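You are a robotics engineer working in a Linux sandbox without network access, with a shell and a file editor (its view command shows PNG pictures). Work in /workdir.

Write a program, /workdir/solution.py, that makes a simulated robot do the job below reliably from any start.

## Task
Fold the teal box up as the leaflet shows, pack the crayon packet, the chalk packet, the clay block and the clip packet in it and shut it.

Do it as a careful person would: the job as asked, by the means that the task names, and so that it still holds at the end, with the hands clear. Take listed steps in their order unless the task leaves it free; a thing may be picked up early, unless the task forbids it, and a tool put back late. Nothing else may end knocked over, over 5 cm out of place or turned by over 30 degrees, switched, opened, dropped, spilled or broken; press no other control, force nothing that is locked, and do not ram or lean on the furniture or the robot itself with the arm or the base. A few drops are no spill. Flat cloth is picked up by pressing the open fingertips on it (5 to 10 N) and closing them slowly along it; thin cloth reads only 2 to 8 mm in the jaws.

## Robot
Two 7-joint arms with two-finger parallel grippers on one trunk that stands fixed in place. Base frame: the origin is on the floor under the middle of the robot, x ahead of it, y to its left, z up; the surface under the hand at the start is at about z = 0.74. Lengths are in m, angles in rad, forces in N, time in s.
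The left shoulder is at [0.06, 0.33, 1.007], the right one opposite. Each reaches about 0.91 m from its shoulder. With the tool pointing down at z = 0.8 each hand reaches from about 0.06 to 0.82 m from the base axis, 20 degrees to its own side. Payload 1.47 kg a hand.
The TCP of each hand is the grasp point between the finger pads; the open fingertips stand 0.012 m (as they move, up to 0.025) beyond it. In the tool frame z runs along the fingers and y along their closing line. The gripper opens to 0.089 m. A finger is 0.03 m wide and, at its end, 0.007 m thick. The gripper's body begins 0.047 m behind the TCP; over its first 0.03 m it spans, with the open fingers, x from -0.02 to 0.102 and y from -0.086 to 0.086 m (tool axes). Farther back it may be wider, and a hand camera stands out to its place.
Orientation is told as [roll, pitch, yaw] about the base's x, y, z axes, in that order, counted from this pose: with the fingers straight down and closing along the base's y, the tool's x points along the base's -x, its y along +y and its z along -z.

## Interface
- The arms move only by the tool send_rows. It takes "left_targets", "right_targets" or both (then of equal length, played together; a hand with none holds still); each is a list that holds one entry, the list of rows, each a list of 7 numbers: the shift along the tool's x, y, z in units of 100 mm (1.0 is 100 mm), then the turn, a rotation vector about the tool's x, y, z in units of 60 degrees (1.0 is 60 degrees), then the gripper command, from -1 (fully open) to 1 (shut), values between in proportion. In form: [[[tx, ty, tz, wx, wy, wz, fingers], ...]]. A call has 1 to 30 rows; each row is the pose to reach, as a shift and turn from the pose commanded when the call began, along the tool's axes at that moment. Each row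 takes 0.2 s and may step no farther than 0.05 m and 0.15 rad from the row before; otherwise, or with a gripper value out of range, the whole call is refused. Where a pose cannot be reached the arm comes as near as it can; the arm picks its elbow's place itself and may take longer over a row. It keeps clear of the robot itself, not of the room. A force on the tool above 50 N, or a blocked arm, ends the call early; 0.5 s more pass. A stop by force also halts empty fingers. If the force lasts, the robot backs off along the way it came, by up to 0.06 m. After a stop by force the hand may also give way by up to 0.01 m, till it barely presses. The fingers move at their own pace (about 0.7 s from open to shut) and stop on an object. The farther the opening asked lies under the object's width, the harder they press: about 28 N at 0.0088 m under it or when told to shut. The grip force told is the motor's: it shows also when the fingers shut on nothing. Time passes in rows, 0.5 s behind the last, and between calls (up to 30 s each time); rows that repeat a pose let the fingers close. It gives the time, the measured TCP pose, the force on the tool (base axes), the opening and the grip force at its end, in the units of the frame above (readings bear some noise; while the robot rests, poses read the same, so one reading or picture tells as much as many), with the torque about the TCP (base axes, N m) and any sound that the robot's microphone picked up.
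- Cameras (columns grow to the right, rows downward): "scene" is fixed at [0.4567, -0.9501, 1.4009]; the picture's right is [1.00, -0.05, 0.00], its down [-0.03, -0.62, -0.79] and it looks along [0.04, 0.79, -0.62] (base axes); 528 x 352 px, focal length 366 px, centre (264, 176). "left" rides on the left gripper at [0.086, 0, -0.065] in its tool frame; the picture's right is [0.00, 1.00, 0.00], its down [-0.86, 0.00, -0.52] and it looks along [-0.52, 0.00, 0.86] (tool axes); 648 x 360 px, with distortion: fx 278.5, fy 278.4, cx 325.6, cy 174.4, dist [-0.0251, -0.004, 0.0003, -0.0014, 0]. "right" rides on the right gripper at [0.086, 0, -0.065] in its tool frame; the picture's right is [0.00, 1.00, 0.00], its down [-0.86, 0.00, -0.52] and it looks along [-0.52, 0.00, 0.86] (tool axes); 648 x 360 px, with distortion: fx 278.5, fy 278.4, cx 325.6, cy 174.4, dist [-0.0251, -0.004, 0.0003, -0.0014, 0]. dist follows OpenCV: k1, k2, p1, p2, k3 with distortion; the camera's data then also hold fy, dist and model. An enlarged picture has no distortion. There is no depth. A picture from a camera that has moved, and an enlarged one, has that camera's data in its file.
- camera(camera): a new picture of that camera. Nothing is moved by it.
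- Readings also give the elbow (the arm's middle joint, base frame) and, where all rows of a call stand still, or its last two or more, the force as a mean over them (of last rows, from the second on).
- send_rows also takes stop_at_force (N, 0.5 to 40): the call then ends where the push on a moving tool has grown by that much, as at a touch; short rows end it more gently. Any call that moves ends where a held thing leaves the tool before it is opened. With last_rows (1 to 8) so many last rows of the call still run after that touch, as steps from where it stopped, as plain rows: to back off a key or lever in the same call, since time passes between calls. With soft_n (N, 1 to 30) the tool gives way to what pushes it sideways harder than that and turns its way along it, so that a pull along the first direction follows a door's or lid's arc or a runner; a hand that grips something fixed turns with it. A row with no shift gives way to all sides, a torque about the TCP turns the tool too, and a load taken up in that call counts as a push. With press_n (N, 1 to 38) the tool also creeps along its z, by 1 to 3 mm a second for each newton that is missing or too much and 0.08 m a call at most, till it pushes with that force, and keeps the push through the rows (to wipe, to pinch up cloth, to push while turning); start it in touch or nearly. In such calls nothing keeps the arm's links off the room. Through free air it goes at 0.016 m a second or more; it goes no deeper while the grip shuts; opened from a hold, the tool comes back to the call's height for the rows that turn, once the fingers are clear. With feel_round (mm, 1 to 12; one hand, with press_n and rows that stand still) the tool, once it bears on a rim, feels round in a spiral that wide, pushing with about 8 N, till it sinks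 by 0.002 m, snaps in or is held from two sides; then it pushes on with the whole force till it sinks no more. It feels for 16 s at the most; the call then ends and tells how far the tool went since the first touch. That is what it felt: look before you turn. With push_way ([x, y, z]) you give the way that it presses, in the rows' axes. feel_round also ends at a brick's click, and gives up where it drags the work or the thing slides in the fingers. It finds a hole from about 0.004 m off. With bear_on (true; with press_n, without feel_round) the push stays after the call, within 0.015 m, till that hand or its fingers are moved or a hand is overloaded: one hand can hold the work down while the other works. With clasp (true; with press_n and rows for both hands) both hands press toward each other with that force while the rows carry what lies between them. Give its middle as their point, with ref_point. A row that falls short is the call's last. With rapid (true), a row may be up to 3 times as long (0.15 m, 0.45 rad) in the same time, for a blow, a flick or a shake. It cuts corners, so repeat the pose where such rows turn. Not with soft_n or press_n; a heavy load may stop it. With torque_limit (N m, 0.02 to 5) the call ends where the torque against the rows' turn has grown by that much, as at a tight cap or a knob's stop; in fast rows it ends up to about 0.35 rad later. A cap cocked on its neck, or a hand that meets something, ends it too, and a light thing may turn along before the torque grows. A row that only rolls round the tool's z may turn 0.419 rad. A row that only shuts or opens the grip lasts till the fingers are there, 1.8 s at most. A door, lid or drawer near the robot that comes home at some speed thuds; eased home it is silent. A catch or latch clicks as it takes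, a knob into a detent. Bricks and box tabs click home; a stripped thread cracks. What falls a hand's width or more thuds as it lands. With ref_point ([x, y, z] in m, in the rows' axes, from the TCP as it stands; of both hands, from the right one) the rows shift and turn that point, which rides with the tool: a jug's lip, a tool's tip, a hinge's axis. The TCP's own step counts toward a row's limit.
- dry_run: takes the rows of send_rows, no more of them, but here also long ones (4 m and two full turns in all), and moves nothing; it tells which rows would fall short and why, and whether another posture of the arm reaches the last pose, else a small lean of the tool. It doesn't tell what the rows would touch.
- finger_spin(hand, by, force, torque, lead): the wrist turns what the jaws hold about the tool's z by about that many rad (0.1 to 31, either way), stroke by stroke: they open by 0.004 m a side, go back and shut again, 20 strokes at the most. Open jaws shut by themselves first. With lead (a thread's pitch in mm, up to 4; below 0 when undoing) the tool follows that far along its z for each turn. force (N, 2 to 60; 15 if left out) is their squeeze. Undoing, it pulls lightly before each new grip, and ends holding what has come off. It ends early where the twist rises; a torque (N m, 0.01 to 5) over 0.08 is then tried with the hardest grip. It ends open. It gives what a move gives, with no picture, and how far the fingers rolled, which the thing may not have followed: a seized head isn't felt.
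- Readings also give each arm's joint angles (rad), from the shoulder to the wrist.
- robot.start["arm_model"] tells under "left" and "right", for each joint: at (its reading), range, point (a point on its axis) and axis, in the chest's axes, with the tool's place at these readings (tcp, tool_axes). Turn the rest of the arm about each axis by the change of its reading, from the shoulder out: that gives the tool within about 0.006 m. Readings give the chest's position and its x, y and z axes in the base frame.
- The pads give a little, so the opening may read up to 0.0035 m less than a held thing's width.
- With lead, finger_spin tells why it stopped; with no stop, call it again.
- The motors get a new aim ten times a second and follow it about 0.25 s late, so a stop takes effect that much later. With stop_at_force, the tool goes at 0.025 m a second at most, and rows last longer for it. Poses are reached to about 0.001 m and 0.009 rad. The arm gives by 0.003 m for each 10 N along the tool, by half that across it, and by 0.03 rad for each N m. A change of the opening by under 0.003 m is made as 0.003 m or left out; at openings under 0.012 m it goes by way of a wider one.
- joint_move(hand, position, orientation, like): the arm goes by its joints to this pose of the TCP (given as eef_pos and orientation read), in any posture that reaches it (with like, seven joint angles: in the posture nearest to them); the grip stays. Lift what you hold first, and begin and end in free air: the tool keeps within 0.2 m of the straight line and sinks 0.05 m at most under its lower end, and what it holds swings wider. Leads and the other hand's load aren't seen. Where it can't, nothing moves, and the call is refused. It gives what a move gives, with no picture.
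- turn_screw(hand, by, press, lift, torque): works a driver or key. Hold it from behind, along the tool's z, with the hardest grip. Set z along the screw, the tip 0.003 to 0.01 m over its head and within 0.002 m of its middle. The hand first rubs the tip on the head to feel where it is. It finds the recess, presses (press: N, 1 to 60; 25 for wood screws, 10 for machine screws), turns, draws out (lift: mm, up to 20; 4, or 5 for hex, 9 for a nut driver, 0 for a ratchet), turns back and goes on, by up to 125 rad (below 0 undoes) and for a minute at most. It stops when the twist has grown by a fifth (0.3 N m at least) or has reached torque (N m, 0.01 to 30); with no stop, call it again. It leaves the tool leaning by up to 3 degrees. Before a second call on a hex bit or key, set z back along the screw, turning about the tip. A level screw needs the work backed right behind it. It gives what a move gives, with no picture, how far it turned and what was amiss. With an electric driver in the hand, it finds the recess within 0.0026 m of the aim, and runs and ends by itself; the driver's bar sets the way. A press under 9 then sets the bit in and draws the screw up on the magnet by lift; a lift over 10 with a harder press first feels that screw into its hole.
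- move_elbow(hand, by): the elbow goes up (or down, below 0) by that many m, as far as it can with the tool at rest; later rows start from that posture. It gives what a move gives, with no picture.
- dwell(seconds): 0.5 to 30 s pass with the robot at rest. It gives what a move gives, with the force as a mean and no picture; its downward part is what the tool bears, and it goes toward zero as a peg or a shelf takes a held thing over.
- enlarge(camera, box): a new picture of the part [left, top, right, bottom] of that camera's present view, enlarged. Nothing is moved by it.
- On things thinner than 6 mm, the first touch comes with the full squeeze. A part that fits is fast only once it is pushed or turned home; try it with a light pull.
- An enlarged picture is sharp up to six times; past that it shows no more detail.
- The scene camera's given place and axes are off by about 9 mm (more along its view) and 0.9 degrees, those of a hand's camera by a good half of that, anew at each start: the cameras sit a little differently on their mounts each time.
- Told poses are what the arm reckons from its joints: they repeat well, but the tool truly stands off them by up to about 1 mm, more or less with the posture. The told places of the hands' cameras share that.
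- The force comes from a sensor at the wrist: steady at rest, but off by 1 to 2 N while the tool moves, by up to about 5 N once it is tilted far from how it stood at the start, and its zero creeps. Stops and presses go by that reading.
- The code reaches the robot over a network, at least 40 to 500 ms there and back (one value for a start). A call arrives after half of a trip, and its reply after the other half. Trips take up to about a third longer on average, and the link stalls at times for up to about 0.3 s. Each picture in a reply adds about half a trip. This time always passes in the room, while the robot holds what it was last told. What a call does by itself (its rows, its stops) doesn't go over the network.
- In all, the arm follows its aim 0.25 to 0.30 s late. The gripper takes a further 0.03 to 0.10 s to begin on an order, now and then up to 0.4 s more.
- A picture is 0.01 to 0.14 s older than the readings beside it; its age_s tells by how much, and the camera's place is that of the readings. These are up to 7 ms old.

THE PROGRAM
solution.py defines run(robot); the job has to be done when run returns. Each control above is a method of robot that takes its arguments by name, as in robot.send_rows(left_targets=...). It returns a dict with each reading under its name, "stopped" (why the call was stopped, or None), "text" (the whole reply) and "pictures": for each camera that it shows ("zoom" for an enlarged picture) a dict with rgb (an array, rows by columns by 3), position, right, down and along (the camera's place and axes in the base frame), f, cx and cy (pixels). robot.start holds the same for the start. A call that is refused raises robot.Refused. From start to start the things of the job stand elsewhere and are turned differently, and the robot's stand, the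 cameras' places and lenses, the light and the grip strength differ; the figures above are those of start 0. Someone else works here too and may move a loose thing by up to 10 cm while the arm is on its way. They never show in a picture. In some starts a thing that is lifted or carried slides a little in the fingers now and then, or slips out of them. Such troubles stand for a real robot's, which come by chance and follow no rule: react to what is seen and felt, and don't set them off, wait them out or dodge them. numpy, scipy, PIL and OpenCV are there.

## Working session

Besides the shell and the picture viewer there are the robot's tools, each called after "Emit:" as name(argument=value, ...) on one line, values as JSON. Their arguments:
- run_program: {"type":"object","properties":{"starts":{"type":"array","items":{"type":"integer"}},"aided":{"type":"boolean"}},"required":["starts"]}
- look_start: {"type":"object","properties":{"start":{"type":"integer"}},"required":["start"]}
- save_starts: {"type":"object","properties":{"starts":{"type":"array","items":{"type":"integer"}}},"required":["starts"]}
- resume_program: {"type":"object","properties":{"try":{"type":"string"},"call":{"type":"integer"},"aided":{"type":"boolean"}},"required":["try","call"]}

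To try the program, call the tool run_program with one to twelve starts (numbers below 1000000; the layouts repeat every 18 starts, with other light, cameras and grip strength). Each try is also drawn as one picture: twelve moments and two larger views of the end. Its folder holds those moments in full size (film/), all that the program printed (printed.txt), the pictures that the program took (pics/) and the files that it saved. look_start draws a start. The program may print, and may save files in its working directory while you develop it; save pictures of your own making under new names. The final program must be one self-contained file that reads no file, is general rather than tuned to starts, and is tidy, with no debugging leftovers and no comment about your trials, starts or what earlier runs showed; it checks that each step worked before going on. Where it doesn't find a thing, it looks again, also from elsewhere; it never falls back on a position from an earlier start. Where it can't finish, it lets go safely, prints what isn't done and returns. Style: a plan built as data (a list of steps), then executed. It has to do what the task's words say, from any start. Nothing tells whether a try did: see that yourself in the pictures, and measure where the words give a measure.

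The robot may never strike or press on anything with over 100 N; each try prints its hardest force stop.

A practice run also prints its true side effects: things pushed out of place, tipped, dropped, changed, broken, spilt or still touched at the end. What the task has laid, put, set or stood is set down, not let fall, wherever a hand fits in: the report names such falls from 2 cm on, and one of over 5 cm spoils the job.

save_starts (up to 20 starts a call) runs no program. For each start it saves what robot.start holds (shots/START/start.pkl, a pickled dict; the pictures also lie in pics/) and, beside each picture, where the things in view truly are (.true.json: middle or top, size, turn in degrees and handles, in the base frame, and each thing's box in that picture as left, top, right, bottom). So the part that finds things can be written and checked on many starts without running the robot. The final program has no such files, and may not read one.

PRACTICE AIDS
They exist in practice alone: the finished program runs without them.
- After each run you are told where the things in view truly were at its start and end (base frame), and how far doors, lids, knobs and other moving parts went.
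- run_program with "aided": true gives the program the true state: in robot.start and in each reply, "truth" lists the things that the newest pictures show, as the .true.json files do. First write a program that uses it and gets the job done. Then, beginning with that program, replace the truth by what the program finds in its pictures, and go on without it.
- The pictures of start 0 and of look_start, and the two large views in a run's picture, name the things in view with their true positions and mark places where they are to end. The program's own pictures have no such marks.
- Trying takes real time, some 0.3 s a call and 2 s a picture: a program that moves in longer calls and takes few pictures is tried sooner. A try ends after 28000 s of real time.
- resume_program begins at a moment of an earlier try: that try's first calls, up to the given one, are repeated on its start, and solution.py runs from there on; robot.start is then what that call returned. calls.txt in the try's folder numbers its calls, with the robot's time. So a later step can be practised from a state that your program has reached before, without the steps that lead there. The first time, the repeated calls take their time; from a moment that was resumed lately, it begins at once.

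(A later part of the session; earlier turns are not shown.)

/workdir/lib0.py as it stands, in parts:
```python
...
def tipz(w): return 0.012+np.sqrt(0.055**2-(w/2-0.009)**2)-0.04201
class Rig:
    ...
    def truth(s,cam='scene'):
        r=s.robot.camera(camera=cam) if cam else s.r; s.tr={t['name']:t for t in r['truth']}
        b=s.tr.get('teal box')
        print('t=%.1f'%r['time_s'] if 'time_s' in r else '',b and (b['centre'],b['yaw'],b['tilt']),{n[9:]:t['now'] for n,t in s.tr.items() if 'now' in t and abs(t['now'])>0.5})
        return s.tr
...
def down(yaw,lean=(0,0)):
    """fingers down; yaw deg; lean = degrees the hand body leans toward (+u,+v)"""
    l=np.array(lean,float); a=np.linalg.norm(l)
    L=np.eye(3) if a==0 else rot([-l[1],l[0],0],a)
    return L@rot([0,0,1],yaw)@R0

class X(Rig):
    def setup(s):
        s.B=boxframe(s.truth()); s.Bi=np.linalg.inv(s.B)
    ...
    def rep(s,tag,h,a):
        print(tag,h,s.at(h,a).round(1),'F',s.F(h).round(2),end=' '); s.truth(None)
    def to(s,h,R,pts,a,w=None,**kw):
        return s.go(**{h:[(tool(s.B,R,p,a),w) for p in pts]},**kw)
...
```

Emit:
resume_program(try="016_start7", call=4, aided=true)

```text
start 7: the program ran to its end; ended at 42 s after 39 calls; force stops 0; side effects: art box is still touched; art box right side is still touched; picture: runs/017_start7/film.png
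truly, at the start (base frame, m): teal box middle [0.507, -0.209, 0.741], turned -177.0 degrees; crayon packet middle [0.619, 0.173, 0.757], turned 141.0 degrees; teal box inside top [0.507, -0.211, 0.743], turned -177.0 degrees; chalk packet middle [0.549, 0.23, 0.759], turned 141.0 degrees; clay block middle [0.537, 0.072, 0.758], turned 141.0 degrees; clip packet middle [0.467, 0.129, 0.758], turned 141.0 degrees; order board middle [0.543, 0.151, 0.744], turned 141.0 degrees; teal box right side middle [0.379, -0.216, 0.741], turned to -0.0 degrees (shut 90.0, open 0.0); teal box right front ear middle [0.373, -0.103, 0.742], turned to -0.0 degrees (shut 90.0, open 0.0); teal box front wall middle [0.501, -0.096, 0.742], turned to -0.0 degrees (shut 90.0, open 0.0); teal box right back ear middle [0.385, -0.328, 0.741], turned to 0.0 degrees (shut 90.0, open 0.0); teal box wall top middle [0.5, -0.066, 0.741], turned to 0.0 degrees (shut 90.0, open 0.0); teal box back wall middle [0.512, -0.322, 0.742], turned to 0.0 degrees (shut 90.0, open 0.0); teal box inner wall middle [0.498, -0.037, 0.741], turned to 0.0 degrees (shut 90.0, open 0.0); teal box left side middle [0.635, -0.203, 0.741], turned to -0.0 degrees (shut 90.0, open 0.0); teal box left front ear middle [0.629, -0.09, 0.742], turned to -0.0 degrees (shut 90.0, open 0.0)
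truly, at the end (base frame, m): teal box middle [0.509, -0.209, 0.741], turned -177.0 degrees; crayon packet middle [0.619, 0.173, 0.757], turned 141.0 degrees; teal box inside top [0.509, -0.211, 0.743], turned -177.0 degrees; chalk packet middle [0.549, 0.23, 0.759], turned 141.0 degrees; clay block middle [0.537, 0.072, 0.758], turned 141.0 degrees; clip packet middle [0.467, 0.129, 0.758], turned 141.0 degrees; teal box right side middle [0.391, -0.216, 0.762], turned to 51.6 degrees (shut 90.0, open 0.0); teal box front wall middle [0.502, -0.096, 0.742], turned to 0.1 degrees (shut 90.0, open 0.0); teal box wall top middle [0.5, -0.066, 0.742], turned to -0.0 degrees (shut 90.0, open 0.0); teal box inner wall middle [0.498, -0.037, 0.742], turned to -0.0 degrees (shut 90.0, open 0.0); teal box right front ear middle [0.384, -0.104, 0.762], turned to 0.0 degrees (shut 90.0, open 0.0); teal box right back ear middle [0.398, -0.328, 0.762], turned to -0.0 degrees (shut 90.0, open 0.0); teal box left front ear middle [0.63, -0.089, 0.742], turned to 0.0 degrees (shut 90.0, open 0.0); teal box left side middle [0.637, -0.201, 0.741], turned to 0.0 degrees (shut 90.0, open 0.0); teal box back wall middle [0.515, -0.322, 0.741], turned to 0.0 degrees (shut 90.0, open 0.0); teal box left back ear middle [0.643, -0.314, 0.742], turned to 0.0 degrees (shut 90.0, open 0.0)
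truly, parts that move: teal box right side turns from 90 (shut) to 0 (open) degrees: -0 at the start, -0 to 51.6 on the way, 51.6 at the end; teal box right front ear turns from 90 (shut) to 0 (open) degrees: -0 at the start, -0 to -0 on the way, 0 at the end; teal box front wall turns from 90 (shut) to 0 (open) degrees: -0 at the start, -0 to 0.1 on the way, 0.1 at the end; teal box right back ear turns from 90 (shut) to 0 (open) degrees: 0 at the start, 0 to 0 on the way, -0 at the end; teal box wall top turns from 90 (shut) to 0 (open) degrees: 0 at the start, 0 to 0 on the way, -0 at the end; teal box back wall turns from 90 (shut) to 0 (open) degrees: 0 at the start, 0 to 0 on the way, 0 at the end; teal box inner wall turns from 90 (shut) to 0 (open) degrees: 0 at the start, 0 to 0 on the way, -0 at the end; teal box left side turns from 90 (shut) to 0 (open) degrees: -0 at the start, -0 to -0 on the way, 0 at the end
9, 0.741], -177.0, 0) {'right side': 2.8}
left left [18.7 60.7  1.4] F [ 0.56 -0.83 37.4 ] t=24.3 ([0.508, -0.209, 0.741], -177.0, 0) {'right side': 2.8}
== outer
(-151.0, 0.3) right [-153.8    0.1    0.1] F [-5.28  0.58  1.9 ] t=28.6 ([0.508, -0.209, 0.741], -177.0, 0) {'right side': 2.5}
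(-148.6, 0.3) right [-153.6   -0.    -0.1] F [-9.93 -0.28  5.5 ] t=29.3 ([0.508, -0.209, 0.741], -177.0, 0) {'right side': 2.5}
(-148.6, 2.3) right [-153.6    0.2    0.7] F [-8.06  0.92  0.4 ] t=30.1 ([0.508, -0.209, 0.741], -177.0, 0) {'right side': 3.3}
(-147.8, 4.3) right [-153.2   -0.1    2.5] F [-9.58  2.5   0.2 ] t=30.9 ([0.508, -0.209, 0.741], -177.0, 0) {'right side': 5.2}
(-147.5, 6.3) right [-153.    -0.3    4.5] F [-9.7   0.31 -0.4 ] t=31.7 ([0.508, -0.209, 0.741], -177.0, 0) {'right side': 7.2}
(-147.1, 8.3) right [-152.7   -0.2    6.7] F [-9.53 -0.4  -0.6 ] t=32.5 ([0.508, -0.209, 0.741], -177.0, 0) {'right side': 9.6}
(-146.6, 10.3) right [-151.6   -0.5    8.8] F [-8.51  0.05 -0.8 ] t=33.3 ([0.508, -0.209, 0.741], -177.0, 0) {'right side': 12.2}
(-145.6, 12.3) right [-151.1   -0.3    9.7] F [-9.19  0.38 -0.8 ] t=34.1 ([0.508, -0.209, 0.741], -177.0, 0) {'right side': 13.3}
(-144.8, 14.3) right [-150.5   -0.4   12.1] F [-9.39  0.39 -1.1 ] t=34.8 ([0.508, -0.209, 0.741], -177.0, 0) {'right side': 15.9}
(-144.0, 16.3) right [-149.9   -0.6   14.2] F [-9.21  0.08 -1.4 ] t=35.6 ([0.508, -0.209, 0.741], -177.0, 0) {'right side': 18.1}
(-143.1, 18.3) right [-149.3   -0.6   16. ] F [-10.16   1.03  -1.1 ] t=36.4 ([0.508, -0.209, 0.741], -177.0, 0) {'right side': 20.1}
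(-142.4, 20.3) right [-148.3   -0.7   17.8] F [-8.61 -0.05 -1.6 ] t=37.2 ([0.508, -0.209, 0.741], -177.0, 0) {'right side': 22.6}
(-140.5, 23.3) right [-146.7   -0.6   21.3] F [-10.09  -1.37  -0.5 ] t=38.0 ([0.508, -0.209, 0.741], -177.0, 0) {'right side': 26.6}
(-139.0, 26.3) right [-145.1   -0.7   24.5] F [-10.65  -0.74   0.8 ] t=38.8 ([0.508, -0.209, 0.741], -177.0, 0) {'right side': 31.7}
(-138.1, 29.3) right [-142.8   -0.8   27.8] F [-8.99 -1.43  0.8 ] t=39.6 ([0.509, -0.209, 0.741], -177.0, 0) {'right side': 36.4}
(-136.7, 32.3) right [-140.3   -0.9   30.9] F [-6.71 -1.95  0.  ] t=40.4 ([0.509, -0.209, 0.741], -177.0, 0) {'right side': 40.7}
(-134.1, 35.3) right [-137.3   -0.8   34.4] F [-6.43 -2.37  0.6 ] t=41.1 ([0.509, -0.209, 0.741], -177.0, 0) {'right side': 45.8}
(-131.0, 38.3) right [-133.4   -0.6   37.9] F [-5.71 -1.9   1.  ] t=41.9 ([0.509, -0.209, 0.741], -177.0, 0) {'right side': 51.6}
```

```bash
cd /workdir; d=$(ls -d runs/*/ | tail -1); head -32 $d/printed.txt
```

```text
 ([0.507, -0.209, 0.741], -177.0, 0) {}
== pad
(-151.0, 0.3) right [-154.5   -0.2    0.6] F [-8.49 -1.56  2.9 ] t=14.0 ([0.507, -0.209, 0.741], -177.0, 0) {}
(-150.2, 0.3) right [-154.5   -0.2    0.5] F [-8.38 -1.36  2.6 ] t=14.8 ([0.507, -0.209, 0.741], -177.0, 0) {}
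(-149.4, 0.3) right [-154.4   -0.2    0.6] F [-9.96 -0.98  2.2 ] t=15.6 ([0.507, -0.209, 0.741], -177.0, 0) {}
(-149.4, 2.3) right [-154.3   -0.2    1.3] F [-9.42 -0.11 -0.1 ] t=16.4 ([0.507, -0.209, 0.741], -177.0, 0) {'right side': 0.8}
(-149.1, 4.3) right [-153.9   -0.     3. ] F [-9.29  0.39 -0.5 ] t=17.2 ([0.507, -0.209, 0.741], -177.0, 0) {'right side': 2.9}
(-148.6, 6.3) right [-153.5   -0.1    4.7] F [-9.22 -0.22 -0.4 ] t=18.0 ([0.507, -0.209, 0.741], -177.0, 0) {'right side': 4.9}
(-148.1, 8.3) right [-153.6   -0.2    7. ] F [-10.33  -0.36  -0.9 ] t=18.8 ([0.507, -0.209, 0.741], -177.0, 0) {'right side': 7.1}
(-147.8, 10.3) right [-153.    -0.4    8.4] F [-10.67  -1.14  -0.7 ] t=19.5 ([0.507, -0.209, 0.741], -177.0, 0) {'right side': 8.9}
(-147.6, 12.3) right [-152.4   -0.5   10.9] F [-8.86  0.97 -1.5 ] t=20.3 ([0.507, -0.209, 0.741], -177.0, 0) {'right side': 11.5}
(-146.7, 14.3) right [-152.1   -0.7   12.4] F [-10.43  -0.35  -1.6 ] t=21.1 ([0.507, -0.209, 0.741], -177.0, 0) {'right side': 13.0}
(-146.3, 16.3) right [-151.4   -0.8   14.3] F [-10.46  -0.85  -1.6 ] t=21.9 ([0.507, -0.209, 0.741], -177.0, 0) {'right side': 15.2}
(-145.7, 18.3) right [-150.8   -0.6   16.5] F [-9.36 -0.91 -1.4 ] t=22.7 ([0.508, -0.209, 0.741], -177.0, 0) {'right side': 17.3}
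(-144.7, 20.3) right [-149.9   -0.4   18.2] F [-9.84 -0.49 -1.3 ] t=23.5 ([0.508, -0.209, 0.741], -177.0, 0) {'right side': 18.7}
(-143.3, 23.3) right [-142.8    0.6   23.6] F [-0.21 -0.19  0.  ] t=24.3 ([0.508, -0.209, 0.741], -177.0, 0) {'right side': 2.8}
left left [18.7 60.7  1.4] F [ 0.56 -0.83 37.4 ] t=24.3 ([0.508, -0.209, 0.741], -177.0, 0) {'right side': 2.8}
== outer
(-151.0, 0.3) right [-153.8    0.1    0.1] F [-5.28  0.58  1.9 ] t=28.6 ([0.508, -0.209, 0.741], -177.0, 0) {'right side': 2.5}
(-148.6, 0.3) right [-153.6   -0.    -0.1] F [-9.93 -0.28  5.5 ] t=29.3 ([0.508, -0.209, 0.741], -177.0, 0) {'right side': 2.5}
(-148.6, 2.3) right [-153.6    0.2    0.7] F [-8.06  0.92  0.4 ] t=30.1 ([0.508, -0.209, 0.741], -177.0, 0) {'right side': 3.3}
(-147.8, 4.3) right [-153.2   -0.1    2.5] F [-9.58  2.5   0.2 ] t=30.9 ([0.508, -0.209, 0.741], -177.0, 0) {'right side': 5.2}
(-147.5, 6.3) right [-153.    -0.3    4.5] F [-9.7   0.31 -0.4 ] t=31.7 ([0.508, -0.209, 0.741], -177.0, 0) {'right side': 7.2}
(-147.1, 8.3) right [-152.7   -0.2    6.7] F [-9.53 -0.4  -0.6 ] t=32.5 ([0.508, -0.209, 0.741], -177.0, 0) {'right side': 9.6}
(-146.6, 10.3) right [-151.6   -0.5    8.8] F [-8.51  0.05 -0.8 ] t=33.3 ([0.508, -0.209, 0.741], -177.0, 0) {'right side': 12.2}
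(-145.6, 12.3) right [-151.1   -0.3    9.7] F [-9.19  0.38 -0.8 ] t=34.1 ([0.508, -0.209, 0.741], -177.0, 0) {'right side': 13.3}
(-144.8, 14.3) right [-150.5   -0.4   12.1] F [-9.39  0.39 -1.1 ] t=34.8 ([0.508, -0.209, 0.741], -177.0, 0) {'right side': 15.9}
(-144.0, 16.3) right [-149.9   -0.6   14.2] F [-9.21  0.08 -1.4 ] t=35.6 ([0.508, -0.209, 0.741], -177.0, 0) {'right side': 18.1}
(-143.1, 18.3) right [-149.3   -0.6   16. ] F [-10.16   1.03  -1.1 ] t=36.4 ([0.508, -0.209, 0.741], -177.0, 0) {'right side': 20.1}
(-142.4, 20.3) right [-148.3   -0.7   17.8] F [-8.61 -0.05 -1.6 ] t=37.2 ([0.508, -0.209, 0.741], -177.0, 0) {'right side': 22.6}
(-140.5, 23.3) right [-146.7   -0.6   21.3] F [-10.09  -1.37  -0.5 ] t=38.0 ([0.508, -0.209, 0.741], -177.0, 0) {'right side': 26.6}
(-139.0, 26.3) right [-145.1   -0.7   24.5] F [-10.65  -0.74   0.8 ] t=38.8 ([0.508, -0.209, 0.741], -177.0, 0) {'right side': 31.7}
```

```bash
cd /workdir; tail -2 runs/017_start7/calls.txt; cat > body.py <<'E'
def run(robot):
    g=X(robot); g.setup()
    tip=np.array([0,0,tipz(0)])
    a=np.array([0,0.0045,tipz(0)])
    R=down(-90)
    def mv(u,z,R=R,a=a):
        g.to('right',R,[[u,0,z]],a,v=0.05,hold=2); g.rep((u,z),'right',a)
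    mv(-150,40);mv(-170,40);mv(-165,25)
    R=down(-90,(-20,0))
    mv(-165,25,R)
    for u,z in ((-140,25),(-128,33),(-115,40),(-104,43),(-101,43),(-105,43),(-110,43),(-115,43),(-125,43)): mv(u,z,R)
    for i in range(2):
        g.r=robot.dwell(seconds=5); g.truth(None)
    for u,z in ((-101,43),(-95,43),(-88,42),(-80,38),(-86,42),(-92,43),(-98,43),(-110,43)): mv(u,z,R)
    for i in range(2):
        g.r=robot.dwell(seconds=10); g.truth(None)
    R=down(-90); a=np.array([0,-0.0045,tipz(0)])
    mv(-110,70,R,a);mv(-80,70,R,a);mv(-80,45,R,a)
    for u,z in ((-95,45),(-100,45),(-106,45),(-112,45),(-120,42),(-130,36),(-120,42),(-110,45),(-95,45)): mv(u,z,R,a)
    g.rep('left','left',tip)
E
cat lib0.py body.py > solution.py
```

```text
42 41.1 s send_rows
43 41.9 s send_rows
```

Emit:
resume_program(try="017_start7", call=43, aided=true)

```text
start 7: the program ran to its end; ended at 118 s after 38 calls; force stops 0; side effects: art box is still touched; picture: runs/018_start7/film.png
truly, at the start (base frame, m): teal box middle [0.507, -0.209, 0.741], turned -177.0 degrees; crayon packet middle [0.619, 0.173, 0.757], turned 141.0 degrees; teal box inside top [0.507, -0.211, 0.743], turned -177.0 degrees; chalk packet middle [0.549, 0.23, 0.759], turned 141.0 degrees; clay block middle [0.537, 0.072, 0.758], turned 141.0 degrees; clip packet middle [0.467, 0.129, 0.758], turned 141.0 degrees; order board middle [0.543, 0.151, 0.744], turned 141.0 degrees; teal box right side middle [0.379, -0.216, 0.741], turned to -0.0 degrees (shut 90.0, open 0.0); teal box right front ear middle [0.373, -0.103, 0.742], turned to -0.0 degrees (shut 90.0, open 0.0); teal box front wall middle [0.501, -0.096, 0.742], turned to -0.0 degrees (shut 90.0, open 0.0); teal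 box right back ear middle [0.385, -0.328, 0.741], turned to 0.0 degrees (shut 90.0, open 0.0); teal box wall top middle [0.5, -0.066, 0.741], turned to 0.0 degrees (shut 90.0, open 0.0); teal box back wall middle [0.512, -0.322, 0.742], turned to 0.0 degrees (shut 90.0, open 0.0); teal box inner wall middle [0.498, -0.037, 0.741], turned to 0.0 degrees (shut 90.0, open 0.0); teal box left side middle [0.635, -0.203, 0.741], turned to -0.0 degrees (shut 90.0, open 0.0); teal box left front ear middle [0.629, -0.09, 0.742], turned to -0.0 degrees (shut 90.0, open 0.0)
truly, at the end (base frame, m): teal box middle [0.509, -0.209, 0.741], turned -177.0 degrees; crayon packet middle [0.619, 0.173, 0.757], turned 141.0 degrees; teal box inside top [0.509, -0.211, 0.743], turned -177.0 degrees; chalk packet middle [0.549, 0.23, 0.759], turned 141.0 degrees; clay block middle [0.537, 0.072, 0.758], turned 141.0 degrees; clip packet middle [0.467, 0.129, 0.758], turned 141.0 degrees; teal box front wall middle [0.502, -0.096, 0.742], turned to 0.1 degrees (shut 90.0, open 0.0); teal box right side middle [0.382, -0.217, 0.751], turned to 21.1 degrees (shut 90.0, open 0.0); teal box wall top middle [0.5, -0.066, 0.742], turned to -0.0 degrees (shut 90.0, open 0.0); teal box inner wall middle [0.498, -0.037, 0.742], turned to -0.0 degrees (shut 90.0, open 0.0); teal box left front ear middle [0.63, -0.089, 0.742], turned to 0.0 degrees (shut 90.0, open 0.0); teal box left side middle [0.636, -0.201, 0.742], turned to 0.0 degrees (shut 90.0, open 0.0); teal box right front ear middle [0.376, -0.104, 0.751], turned to 0.0 degrees (shut 90.0, open 0.0); teal box right back ear middle [0.389, -0.329, 0.751], turned to -0.0 degrees (shut 90.0, open 0.0); teal box back wall middle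 [0.515, -0.322, 0.741], turned to 0.0 degrees (shut 90.0, open 0.0); teal box left back ear middle [0.643, -0.314, 0.742], turned to 0.0 degrees (shut 90.0, open 0.0)
truly, parts that move: teal box right side turns from 90 (shut) to 0 (open) degrees: -0 at the start, -0 to 51.6 on the way, 21.1 at the end; teal box right front ear turns from 90 (shut) to 0 (open) degrees: -0 at the start, -0 to -0 on the way, 0 at the end; teal box front wall turns from 90 (shut) to 0 (open) degrees: -0 at the start, -0 to 0.1 on the way, 0.1 at the end; teal box right back ear turns from 90 (shut) to 0 (open) degrees: 0 at the start, 0 to 0 on the way, -0 at the end; teal box wall top turns from 90 (shut) to 0 (open) degrees: 0 at the start, 0 to 0 on the way, -0 at the end; teal box back wall turns from 90 (shut) to 0 (open) degrees: 0 at the start, 0 to 0 on the way, 0 at the end; teal box inner wall turns from 90 (shut) to 0 (open) degrees: 0 at the start, 0 to 0 on the way, -0 at the end; teal box left side turns from 90 (shut) to 0 (open) degrees: -0 at the start, -0 to -0 on the way, 0 at the end
ht side': 21.1}
(-88, 42) right [-85.    1.1  42.8] F [-1.    0.66  0.79] t=74.5 ([0.509, -0.209, 0.741], -177.0, 0) {'right side': 21.1}
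(-80, 38) right [-77.4   0.4  38.7] F [-1.19  0.76  0.84] t=75.7 ([0.509, -0.209, 0.741], -177.0, 0) {'right side': 21.1}
(-86, 42) right [-83.6   0.8  42.9] F [-1.32  0.63  0.76] t=76.9 ([0.509, -0.209, 0.741], -177.0, 0) {'right side': 21.1}
(-92, 43) right [-89.8   0.8  43.5] F [-1.25  0.59  0.86] t=78.0 ([0.509, -0.209, 0.741], -177.0, 0) {'right side': 21.1}
(-98, 43) right [-95.3   0.4  43.5] F [-1.17  0.67  0.72] t=79.2 ([0.509, -0.209, 0.741], -177.0, 0) {'right side': 21.1}
(-110, 43) right [-107.2    0.8   44.2] F [-1.44  0.64  0.73] t=80.6 ([0.509, -0.209, 0.741], -177.0, 0) {'right side': 21.1}
t=91.2 ([0.509, -0.209, 0.741], -177.0, 0) {'right side': 21.1}
t=101.7 ([0.509, -0.209, 0.741], -177.0, 0) {'right side': 21.1}
(-110, 70) right [-107.5    0.4   70.6] F [-0.51 -0.18  0.05] t=103.5 ([0.509, -0.209, 0.741], -177.0, 0) {'right side': 21.1}
(-80, 70) right [-77.2   0.9  70.4] F [-0.2   0.12  0.  ] t=105.1 ([0.509, -0.209, 0.741], -177.0, 0) {'right side': 21.1}
(-80, 45) right [-77.3   0.7  45.9] F [-0.15 -0.02 -0.01] t=106.7 ([0.509, -0.209, 0.741], -177.0, 0) {'right side': 21.1}
(-95, 45) right [-92.2   0.9  45.7] F [-0.27 -0.04 -0.12] t=108.1 ([0.509, -0.209, 0.741], -177.0, 0) {'right side': 21.1}
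(-100, 45) right [-97.4   0.8  45.3] F [-0.29  0.01  0.06] t=109.3 ([0.509, -0.209, 0.741], -177.0, 0) {'right side': 21.1}
(-106, 45) right [-103.6    0.6   45.8] F [-0.33 -0.17  0.13] t=110.5 ([0.509, -0.209, 0.741], -177.0, 0) {'right side': 21.1}
(-112, 45) right [-109.5    0.9   46. ] F [-0.32 -0.03 -0.04] t=111.6 ([0.509, -0.209, 0.741], -177.0, 0) {'right side': 21.1}
(-120, 42) right [-117.3    0.6   42.8] F [-0.43 -0.01 -0.08] t=112.8 ([0.509, -0.209, 0.741], -177.0, 0) {'right side': 21.1}
(-130, 36) right [-127.4    0.9   36.6] F [-0.27  0.07  0.01] t=114.2 ([0.509, -0.209, 0.741], -177.0, 0) {'right side': 21.1}
(-120, 42) right [-117.4    0.7   42.8] F [-0.25 -0.03 -0.22] t=115.6 ([0.509, -0.209, 0.741], -177.0, 0) {'right side': 21.1}
(-110, 45) right [-107.3    0.6   46. ] F [-0.21  0.05 -0.18] t=117.0 ([0.509, -0.209, 0.741], -177.0, 0) {'right side': 21.1}
(-95, 45) right [-92.9   0.8  46. ] F [-0.24  0.12 -0.04] t=118.4 ([0.509, -0.209, 0.741], -177.0, 0) {'right side': 21.1}
left left [17.1 60.7  1.4] F [ 0.56 -0.25 37.52] t=118.4 ([0.509, -0.209, 0.741], -177.0, 0) {'right side': 21.1}
```

```bash
cd /workdir; d=$(ls -d runs/*/ | tail -1); head -18 $d/printed.txt
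```

```text
 ([0.509, -0.209, 0.741], -177.0, 0) {'right side': 51.6}
(-150, 40) right [-147.3    0.6   41.1] F [-0.31 -0.11  0.15] t=43.4 ([0.509, -0.209, 0.741], -177.0, 0) {'right side': 21.9}
(-170, 40) right [-166.8    1.2   40.7] F [-0.13 -0.08  0.04] t=44.8 ([0.509, -0.209, 0.741], -177.0, 0) {'right side': 21.9}
(-165, 25) right [-162.1    1.3   25.2] F [-0.1   0.01 -0.13] t=46.2 ([0.509, -0.209, 0.741], -177.0, 0) {'right side': 21.9}
(-165, 25) right [-162.2    1.5   25.7] F [-1.39  0.58  0.85] t=47.8 ([0.509, -0.209, 0.741], -177.0, 0) {'right side': 21.9}
(-140, 25) right [-137.2    1.    25.4] F [-0.94  0.76  0.85] t=49.4 ([0.509, -0.209, 0.741], -177.0, 0) {'right side': 21.1}
(-128, 33) right [-125.3    1.1   33.5] F [-1.    0.63  0.67] t=50.7 ([0.509, -0.209, 0.741], -177.0, 0) {'right side': 21.1}
(-115, 40) right [-112.6    0.5   40.3] F [-0.98  0.76  0.92] t=52.1 ([0.509, -0.209, 0.741], -177.0, 0) {'right side': 21.1}
(-104, 43) right [-101.3    1.2   43.5] F [-1.13  0.56  1.04] t=53.5 ([0.509, -0.209, 0.741], -177.0, 0) {'right side': 21.1}
(-101, 43) right [-98.6   1.2  43.9] F [-1.15  0.51  1.1 ] t=54.7 ([0.509, -0.209, 0.741], -177.0, 0) {'right side': 21.1}
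(-105, 43) right [-102.7    0.4   44.1] F [-1.15  0.59  0.7 ] t=55.9 ([0.509, -0.209, 0.741], -177.0, 0) {'right side': 21.1}
(-110, 43) right [-107.1    0.8   43.7] F [-1.28  0.54  0.76] t=57.1 ([0.509, -0.209, 0.741], -177.0, 0) {'right side': 21.1}
(-115, 43) right [-112.4    0.6   44. ] F [-1.15  0.43  0.92] t=58.2 ([0.509, -0.209, 0.741], -177.0, 0) {'right side': 21.1}
(-125, 43) right [-122.1    0.6   42.9] F [-1.26  0.49  0.75] t=59.4 ([0.509, -0.209, 0.741], -177.0, 0) {'right side': 21.1}
t=65.0 ([0.509, -0.209, 0.741], -177.0, 0) {'right side': 21.1}
t=70.5 ([0.509, -0.209, 0.741], -177.0, 0) {'right side': 21.1}
(-101, 43) right [-97.9   0.6  43.6] F [-1.03  0.73  0.96] t=72.1 ([0.509, -0.209, 0.741], -177.0, 0) {'right side': 21.1}
(-95, 43) right [-92.2   0.9  44. ] F [-1.15  0.63  0.92] t=73.3 ([0.509, -0.209, 0.741], -177.0, 0) {'right side': 21.1}
```

```bash
cd /workdir; ls; cat lib0.py; echo ------; cat body.py; ls runs; ls v
```

```text
body.py
lib0.py
mont.py
pics
rect.py
runs
shots
solution.py
start0
v
import numpy as np, pickle
from scipy.spatial.transform import Rotation as Rot
np.set_printoptions(precision=4,suppress=True,linewidth=200)
R0=np.diag([-1.,1,-1])
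def ori2R(o): return Rot.from_euler('xyz',o).as_matrix()@R0
def R2ori(R): return Rot.from_matrix(R@R0.T).as_euler('xyz')
def rot(axis,deg):
    a=np.array(axis,float); return Rot.from_rotvec(a/np.linalg.norm(a)*np.radians(deg)).as_matrix()
def T(R,p):
    M=np.eye(4);M[:3,:3]=R;M[:3,3]=p;return M
def frame(z,y):
    z=np.array(z,float);z/=np.linalg.norm(z);y=np.array(y,float);y-=z*(y@z);y/=np.linalg.norm(y)
    return np.column_stack([np.cross(y,z),y,z])
TABLE=0.740
def tipz(w): return 0.012+np.sqrt(0.055**2-(w/2-0.009)**2)-0.04201
class Rig:
    def __init__(s,robot):
        s.robot=robot; s.r=robot.start; s.cmd={}; s.w={}
        for h in('left','right'):
            s.cmd[h]=s.pose(h); s.w[h]=0.089 if s.r[h+'_gripper_width']>0.088 else (0 if s.r[h+'_gripper_width']<0.006 else s.r[h+'_gripper_width'])
    def pose(s,h): return T(ori2R(s.r[h+'_orientation']),s.r[h+'_eef_pos'])
    def force(s,h): return np.array(s.r.get(h+'_mean force',s.r[h+'_contact_force']))
    def go(s,left=None,right=None,v=0.2,wv=0.6,hold=0,**kw):
        """each: list of (pose, width)"""
        paths={h:p for h,p in(('left',left),('right',right)) if p is not None}
        n=max(len(p) for p in paths.values())
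        rows={h:[] for h in paths}
        prev={h:(s.cmd[h],s.w[h]) for h in paths}
        for i in range(n):
            nxt={h:p[min(i,len(p)-1)] for h,p in paths.items()}
            nxt={h:(prev[h][0] if a is None else a,prev[h][1] if b is None else b) for h,(a,b) in nxt.items()}
            k=1
            for h in paths:
                d=np.linalg.norm(nxt[h][0][:3,3]-prev[h][0][:3,3]); a=Rot.from_matrix(prev[h][0][:3,:3].T@nxt[h][0][:3,:3]).magnitude()
                k=max(k,int(np.ceil(d/(v*0.2)-1e-6)),int(np.ceil(a/(wv*0.2)-1e-6)))
            for h in paths:
                A,B=prev[h][0],nxt[h][0]; rv=Rot.from_matrix(A[:3,:3].T@B[:3,:3]).as_rotvec()
                for j in range(1,k+1):
                    f=j/k
                    rows[h].append((T(A[:3,:3]@Rot.from_rotvec(rv*f).as_matrix(),A[:3,3]*(1-f)+B[:3,3]*f),prev[h][1]*(1-f)+nxt[h][1]*f))
            prev=nxt
        for h in paths: rows[h]+=[rows[h][-1]]*hold
        N=len(next(iter(rows.values())))
        i=0
        while i<N:
            m=min(30,N-i)
            while max(Rot.from_matrix(s.cmd[h][:3,:3].T@P[:3,:3]).magnitude() for h in paths for P,_ in rows[h][i:i+m])>2.9: m-=1
            args={}
            for h in paths:
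                L=[]
                for P,w in rows[h][i:i+m]:
                    D=np.linalg.inv(s.cmd[h])@P
                    L.append([*(D[:3,3]*10),*(Rot.from_matrix(D[:3,:3]).as_rotvec()/(np.pi/3)),float(np.clip(1-2*w/0.089,-1,1))])
                args[h+'_targets']=[[[float(x) for x in l] for l in L]]
            s.r=s.robot.send_rows(**args,**kw)
            for h in paths: s.cmd[h],s.w[h]=rows[h][i+m-1]
            if s.r['stopped'] or 'press_n' in kw or 'soft_n' in kw:
                for h in paths: s.cmd[h]=s.pose(h)
                if s.r['stopped']:
                    (None if 'as much as was asked' in s.r['stopped'] else print('stopped:',s.r['stopped'])); return s.r
            for h in paths:
                e=np.linalg.norm(s.pose(h)[:3,3]-s.cmd[h][:3,3])
                if e>0.016: print('OFF',h,e,[l for l in s.r['text'].split('\n') if ':' not in l or 'short' in l])
            if 'sound' in s.r['text'] or 'click' in s.r['text']: print([l for l in s.r['text'].split('\n') if 'sound' in l or 'click' in l])
            i+=m
        return s.r
    def truth(s,cam='scene'):
        r=s.robot.camera(camera=cam) if cam else s.r; s.tr={t['name']:t for t in r['truth']}
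        b=s.tr.get('teal box')
        print('t=%.1f'%r['time_s'] if 'time_s' in r else '',b and (b['centre'],b['yaw'],b['tilt']),{n[9:]:t['now'] for n,t in s.tr.items() if 'now' in t and abs(t['now'])>0.5})
        return s.tr
def boxframe(tr):
    b=tr['teal box']; return T(rot([0,0,1],b['yaw']+180),[b['centre'][0],b['centre'][1],TABLE])
def tool(B,R,p,at):
    """tool pose whose point `at` (tool axes) is at p (box mm) with axes R (box frame)"""
    return B@T(R,np.array(p)/1000-R@np.array(at))
def down(yaw,lean=(0,0)):
    """fingers down; yaw deg; lean = degrees the hand body leans toward (+u,+v)"""
    l=np.array(lean,float); a=np.linalg.norm(l)
    L=np.eye(3) if a==0 else rot([-l[1],l[0],0],a)
    return L@rot([0,0,1],yaw)@R0

class X(Rig):
    def setup(s):
        s.B=boxframe(s.truth()); s.Bi=np.linalg.inv(s.B)
    def at(s,h,a):
        P=s.Bi@s.pose(h); return (P[:3,3]+P[:3,:3]@a)*1000
    def F(s,h): return s.B[:3,:3].T@s.force(h)
    def rep(s,tag,h,a):
        print(tag,h,s.at(h,a).round(1),'F',s.F(h).round(2),end=' '); s.truth(None)
    def to(s,h,R,pts,a,w=None,**kw):
        return s.go(**{h:[(tool(s.B,R,p,a),w) for p in pts]},**kw)
    def way(s,h,d):
        return [float(x) for x in s.cmd[h][:3,:3].T@s.B[:3,:3]@np.array(d,float)]
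    def hold(s,h,N=20,k=0.2,rows=10):
        p=s.pose(h)[:3,3]; rad=np.array([p[0]-0.06,p[1]-(0.33 if h=='left' else -0.33),0]); rad/=np.linalg.norm(rad)
        d=np.array([0,0,-1.])-k*rad; d/=np.linalg.norm(d)
        return s.go(**{h:[(None,None)]},hold=rows,press_n=N,bear_on=True,push_way=[float(x) for x in s.cmd[h][:3,:3].T@d])
------
def run(robot):
    g=X(robot); g.setup()
    tip=np.array([0,0,tipz(0)])
    a=np.array([0,0.0045,tipz(0)])
    R=down(-90)
    def mv(u,z,R=R,a=a):
        g.to('right',R,[[u,0,z]],a,v=0.05,hold=2); g.rep((u,z),'right',a)
    mv(-150,40);mv(-170,40);mv(-165,25)
    R=down(-90,(-20,0))
    mv(-165,25,R)
    for u,z in ((-140,25),(-128,33),(-115,40),(-104,43),(-101,43),(-105,43),(-110,43),(-115,43),(-125,43)): mv(u,z,R)
    for i in range(2):
        g.r=robot.dwell(seconds=5); g.truth(None)
    for u,z in ((-101,43),(-95,43),(-88,42),(-80,38),(-86,42),(-92,43),(-98,43),(-110,43)): mv(u,z,R)
    for i in range(2):
        g.r=robot.dwell(seconds=10); g.truth(None)
    R=down(-90); a=np.array([0,-0.0045,tipz(0)])
    mv(-110,70,R,a);mv(-80,70,R,a);mv(-80,45,R,a)
    for u,z in ((-95,45),(-100,45),(-106,45),(-112,45),(-120,42),(-130,36),(-120,42),(-110,45),(-95,45)): mv(u,z,R,a)
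    g.rep('left','left',tip)
002_start4
003_start1
004_start1
005_start1
006_start7
007_start7
008_start7
009_start7
010_start7
011_start7
012_start7
013_start7
014_start7
015_start7
016_start7
017_start7
018_start7
a.png
m_scene0.png
m_scene1.png
ortho0.png
ortho1.png
ortho2.png
```

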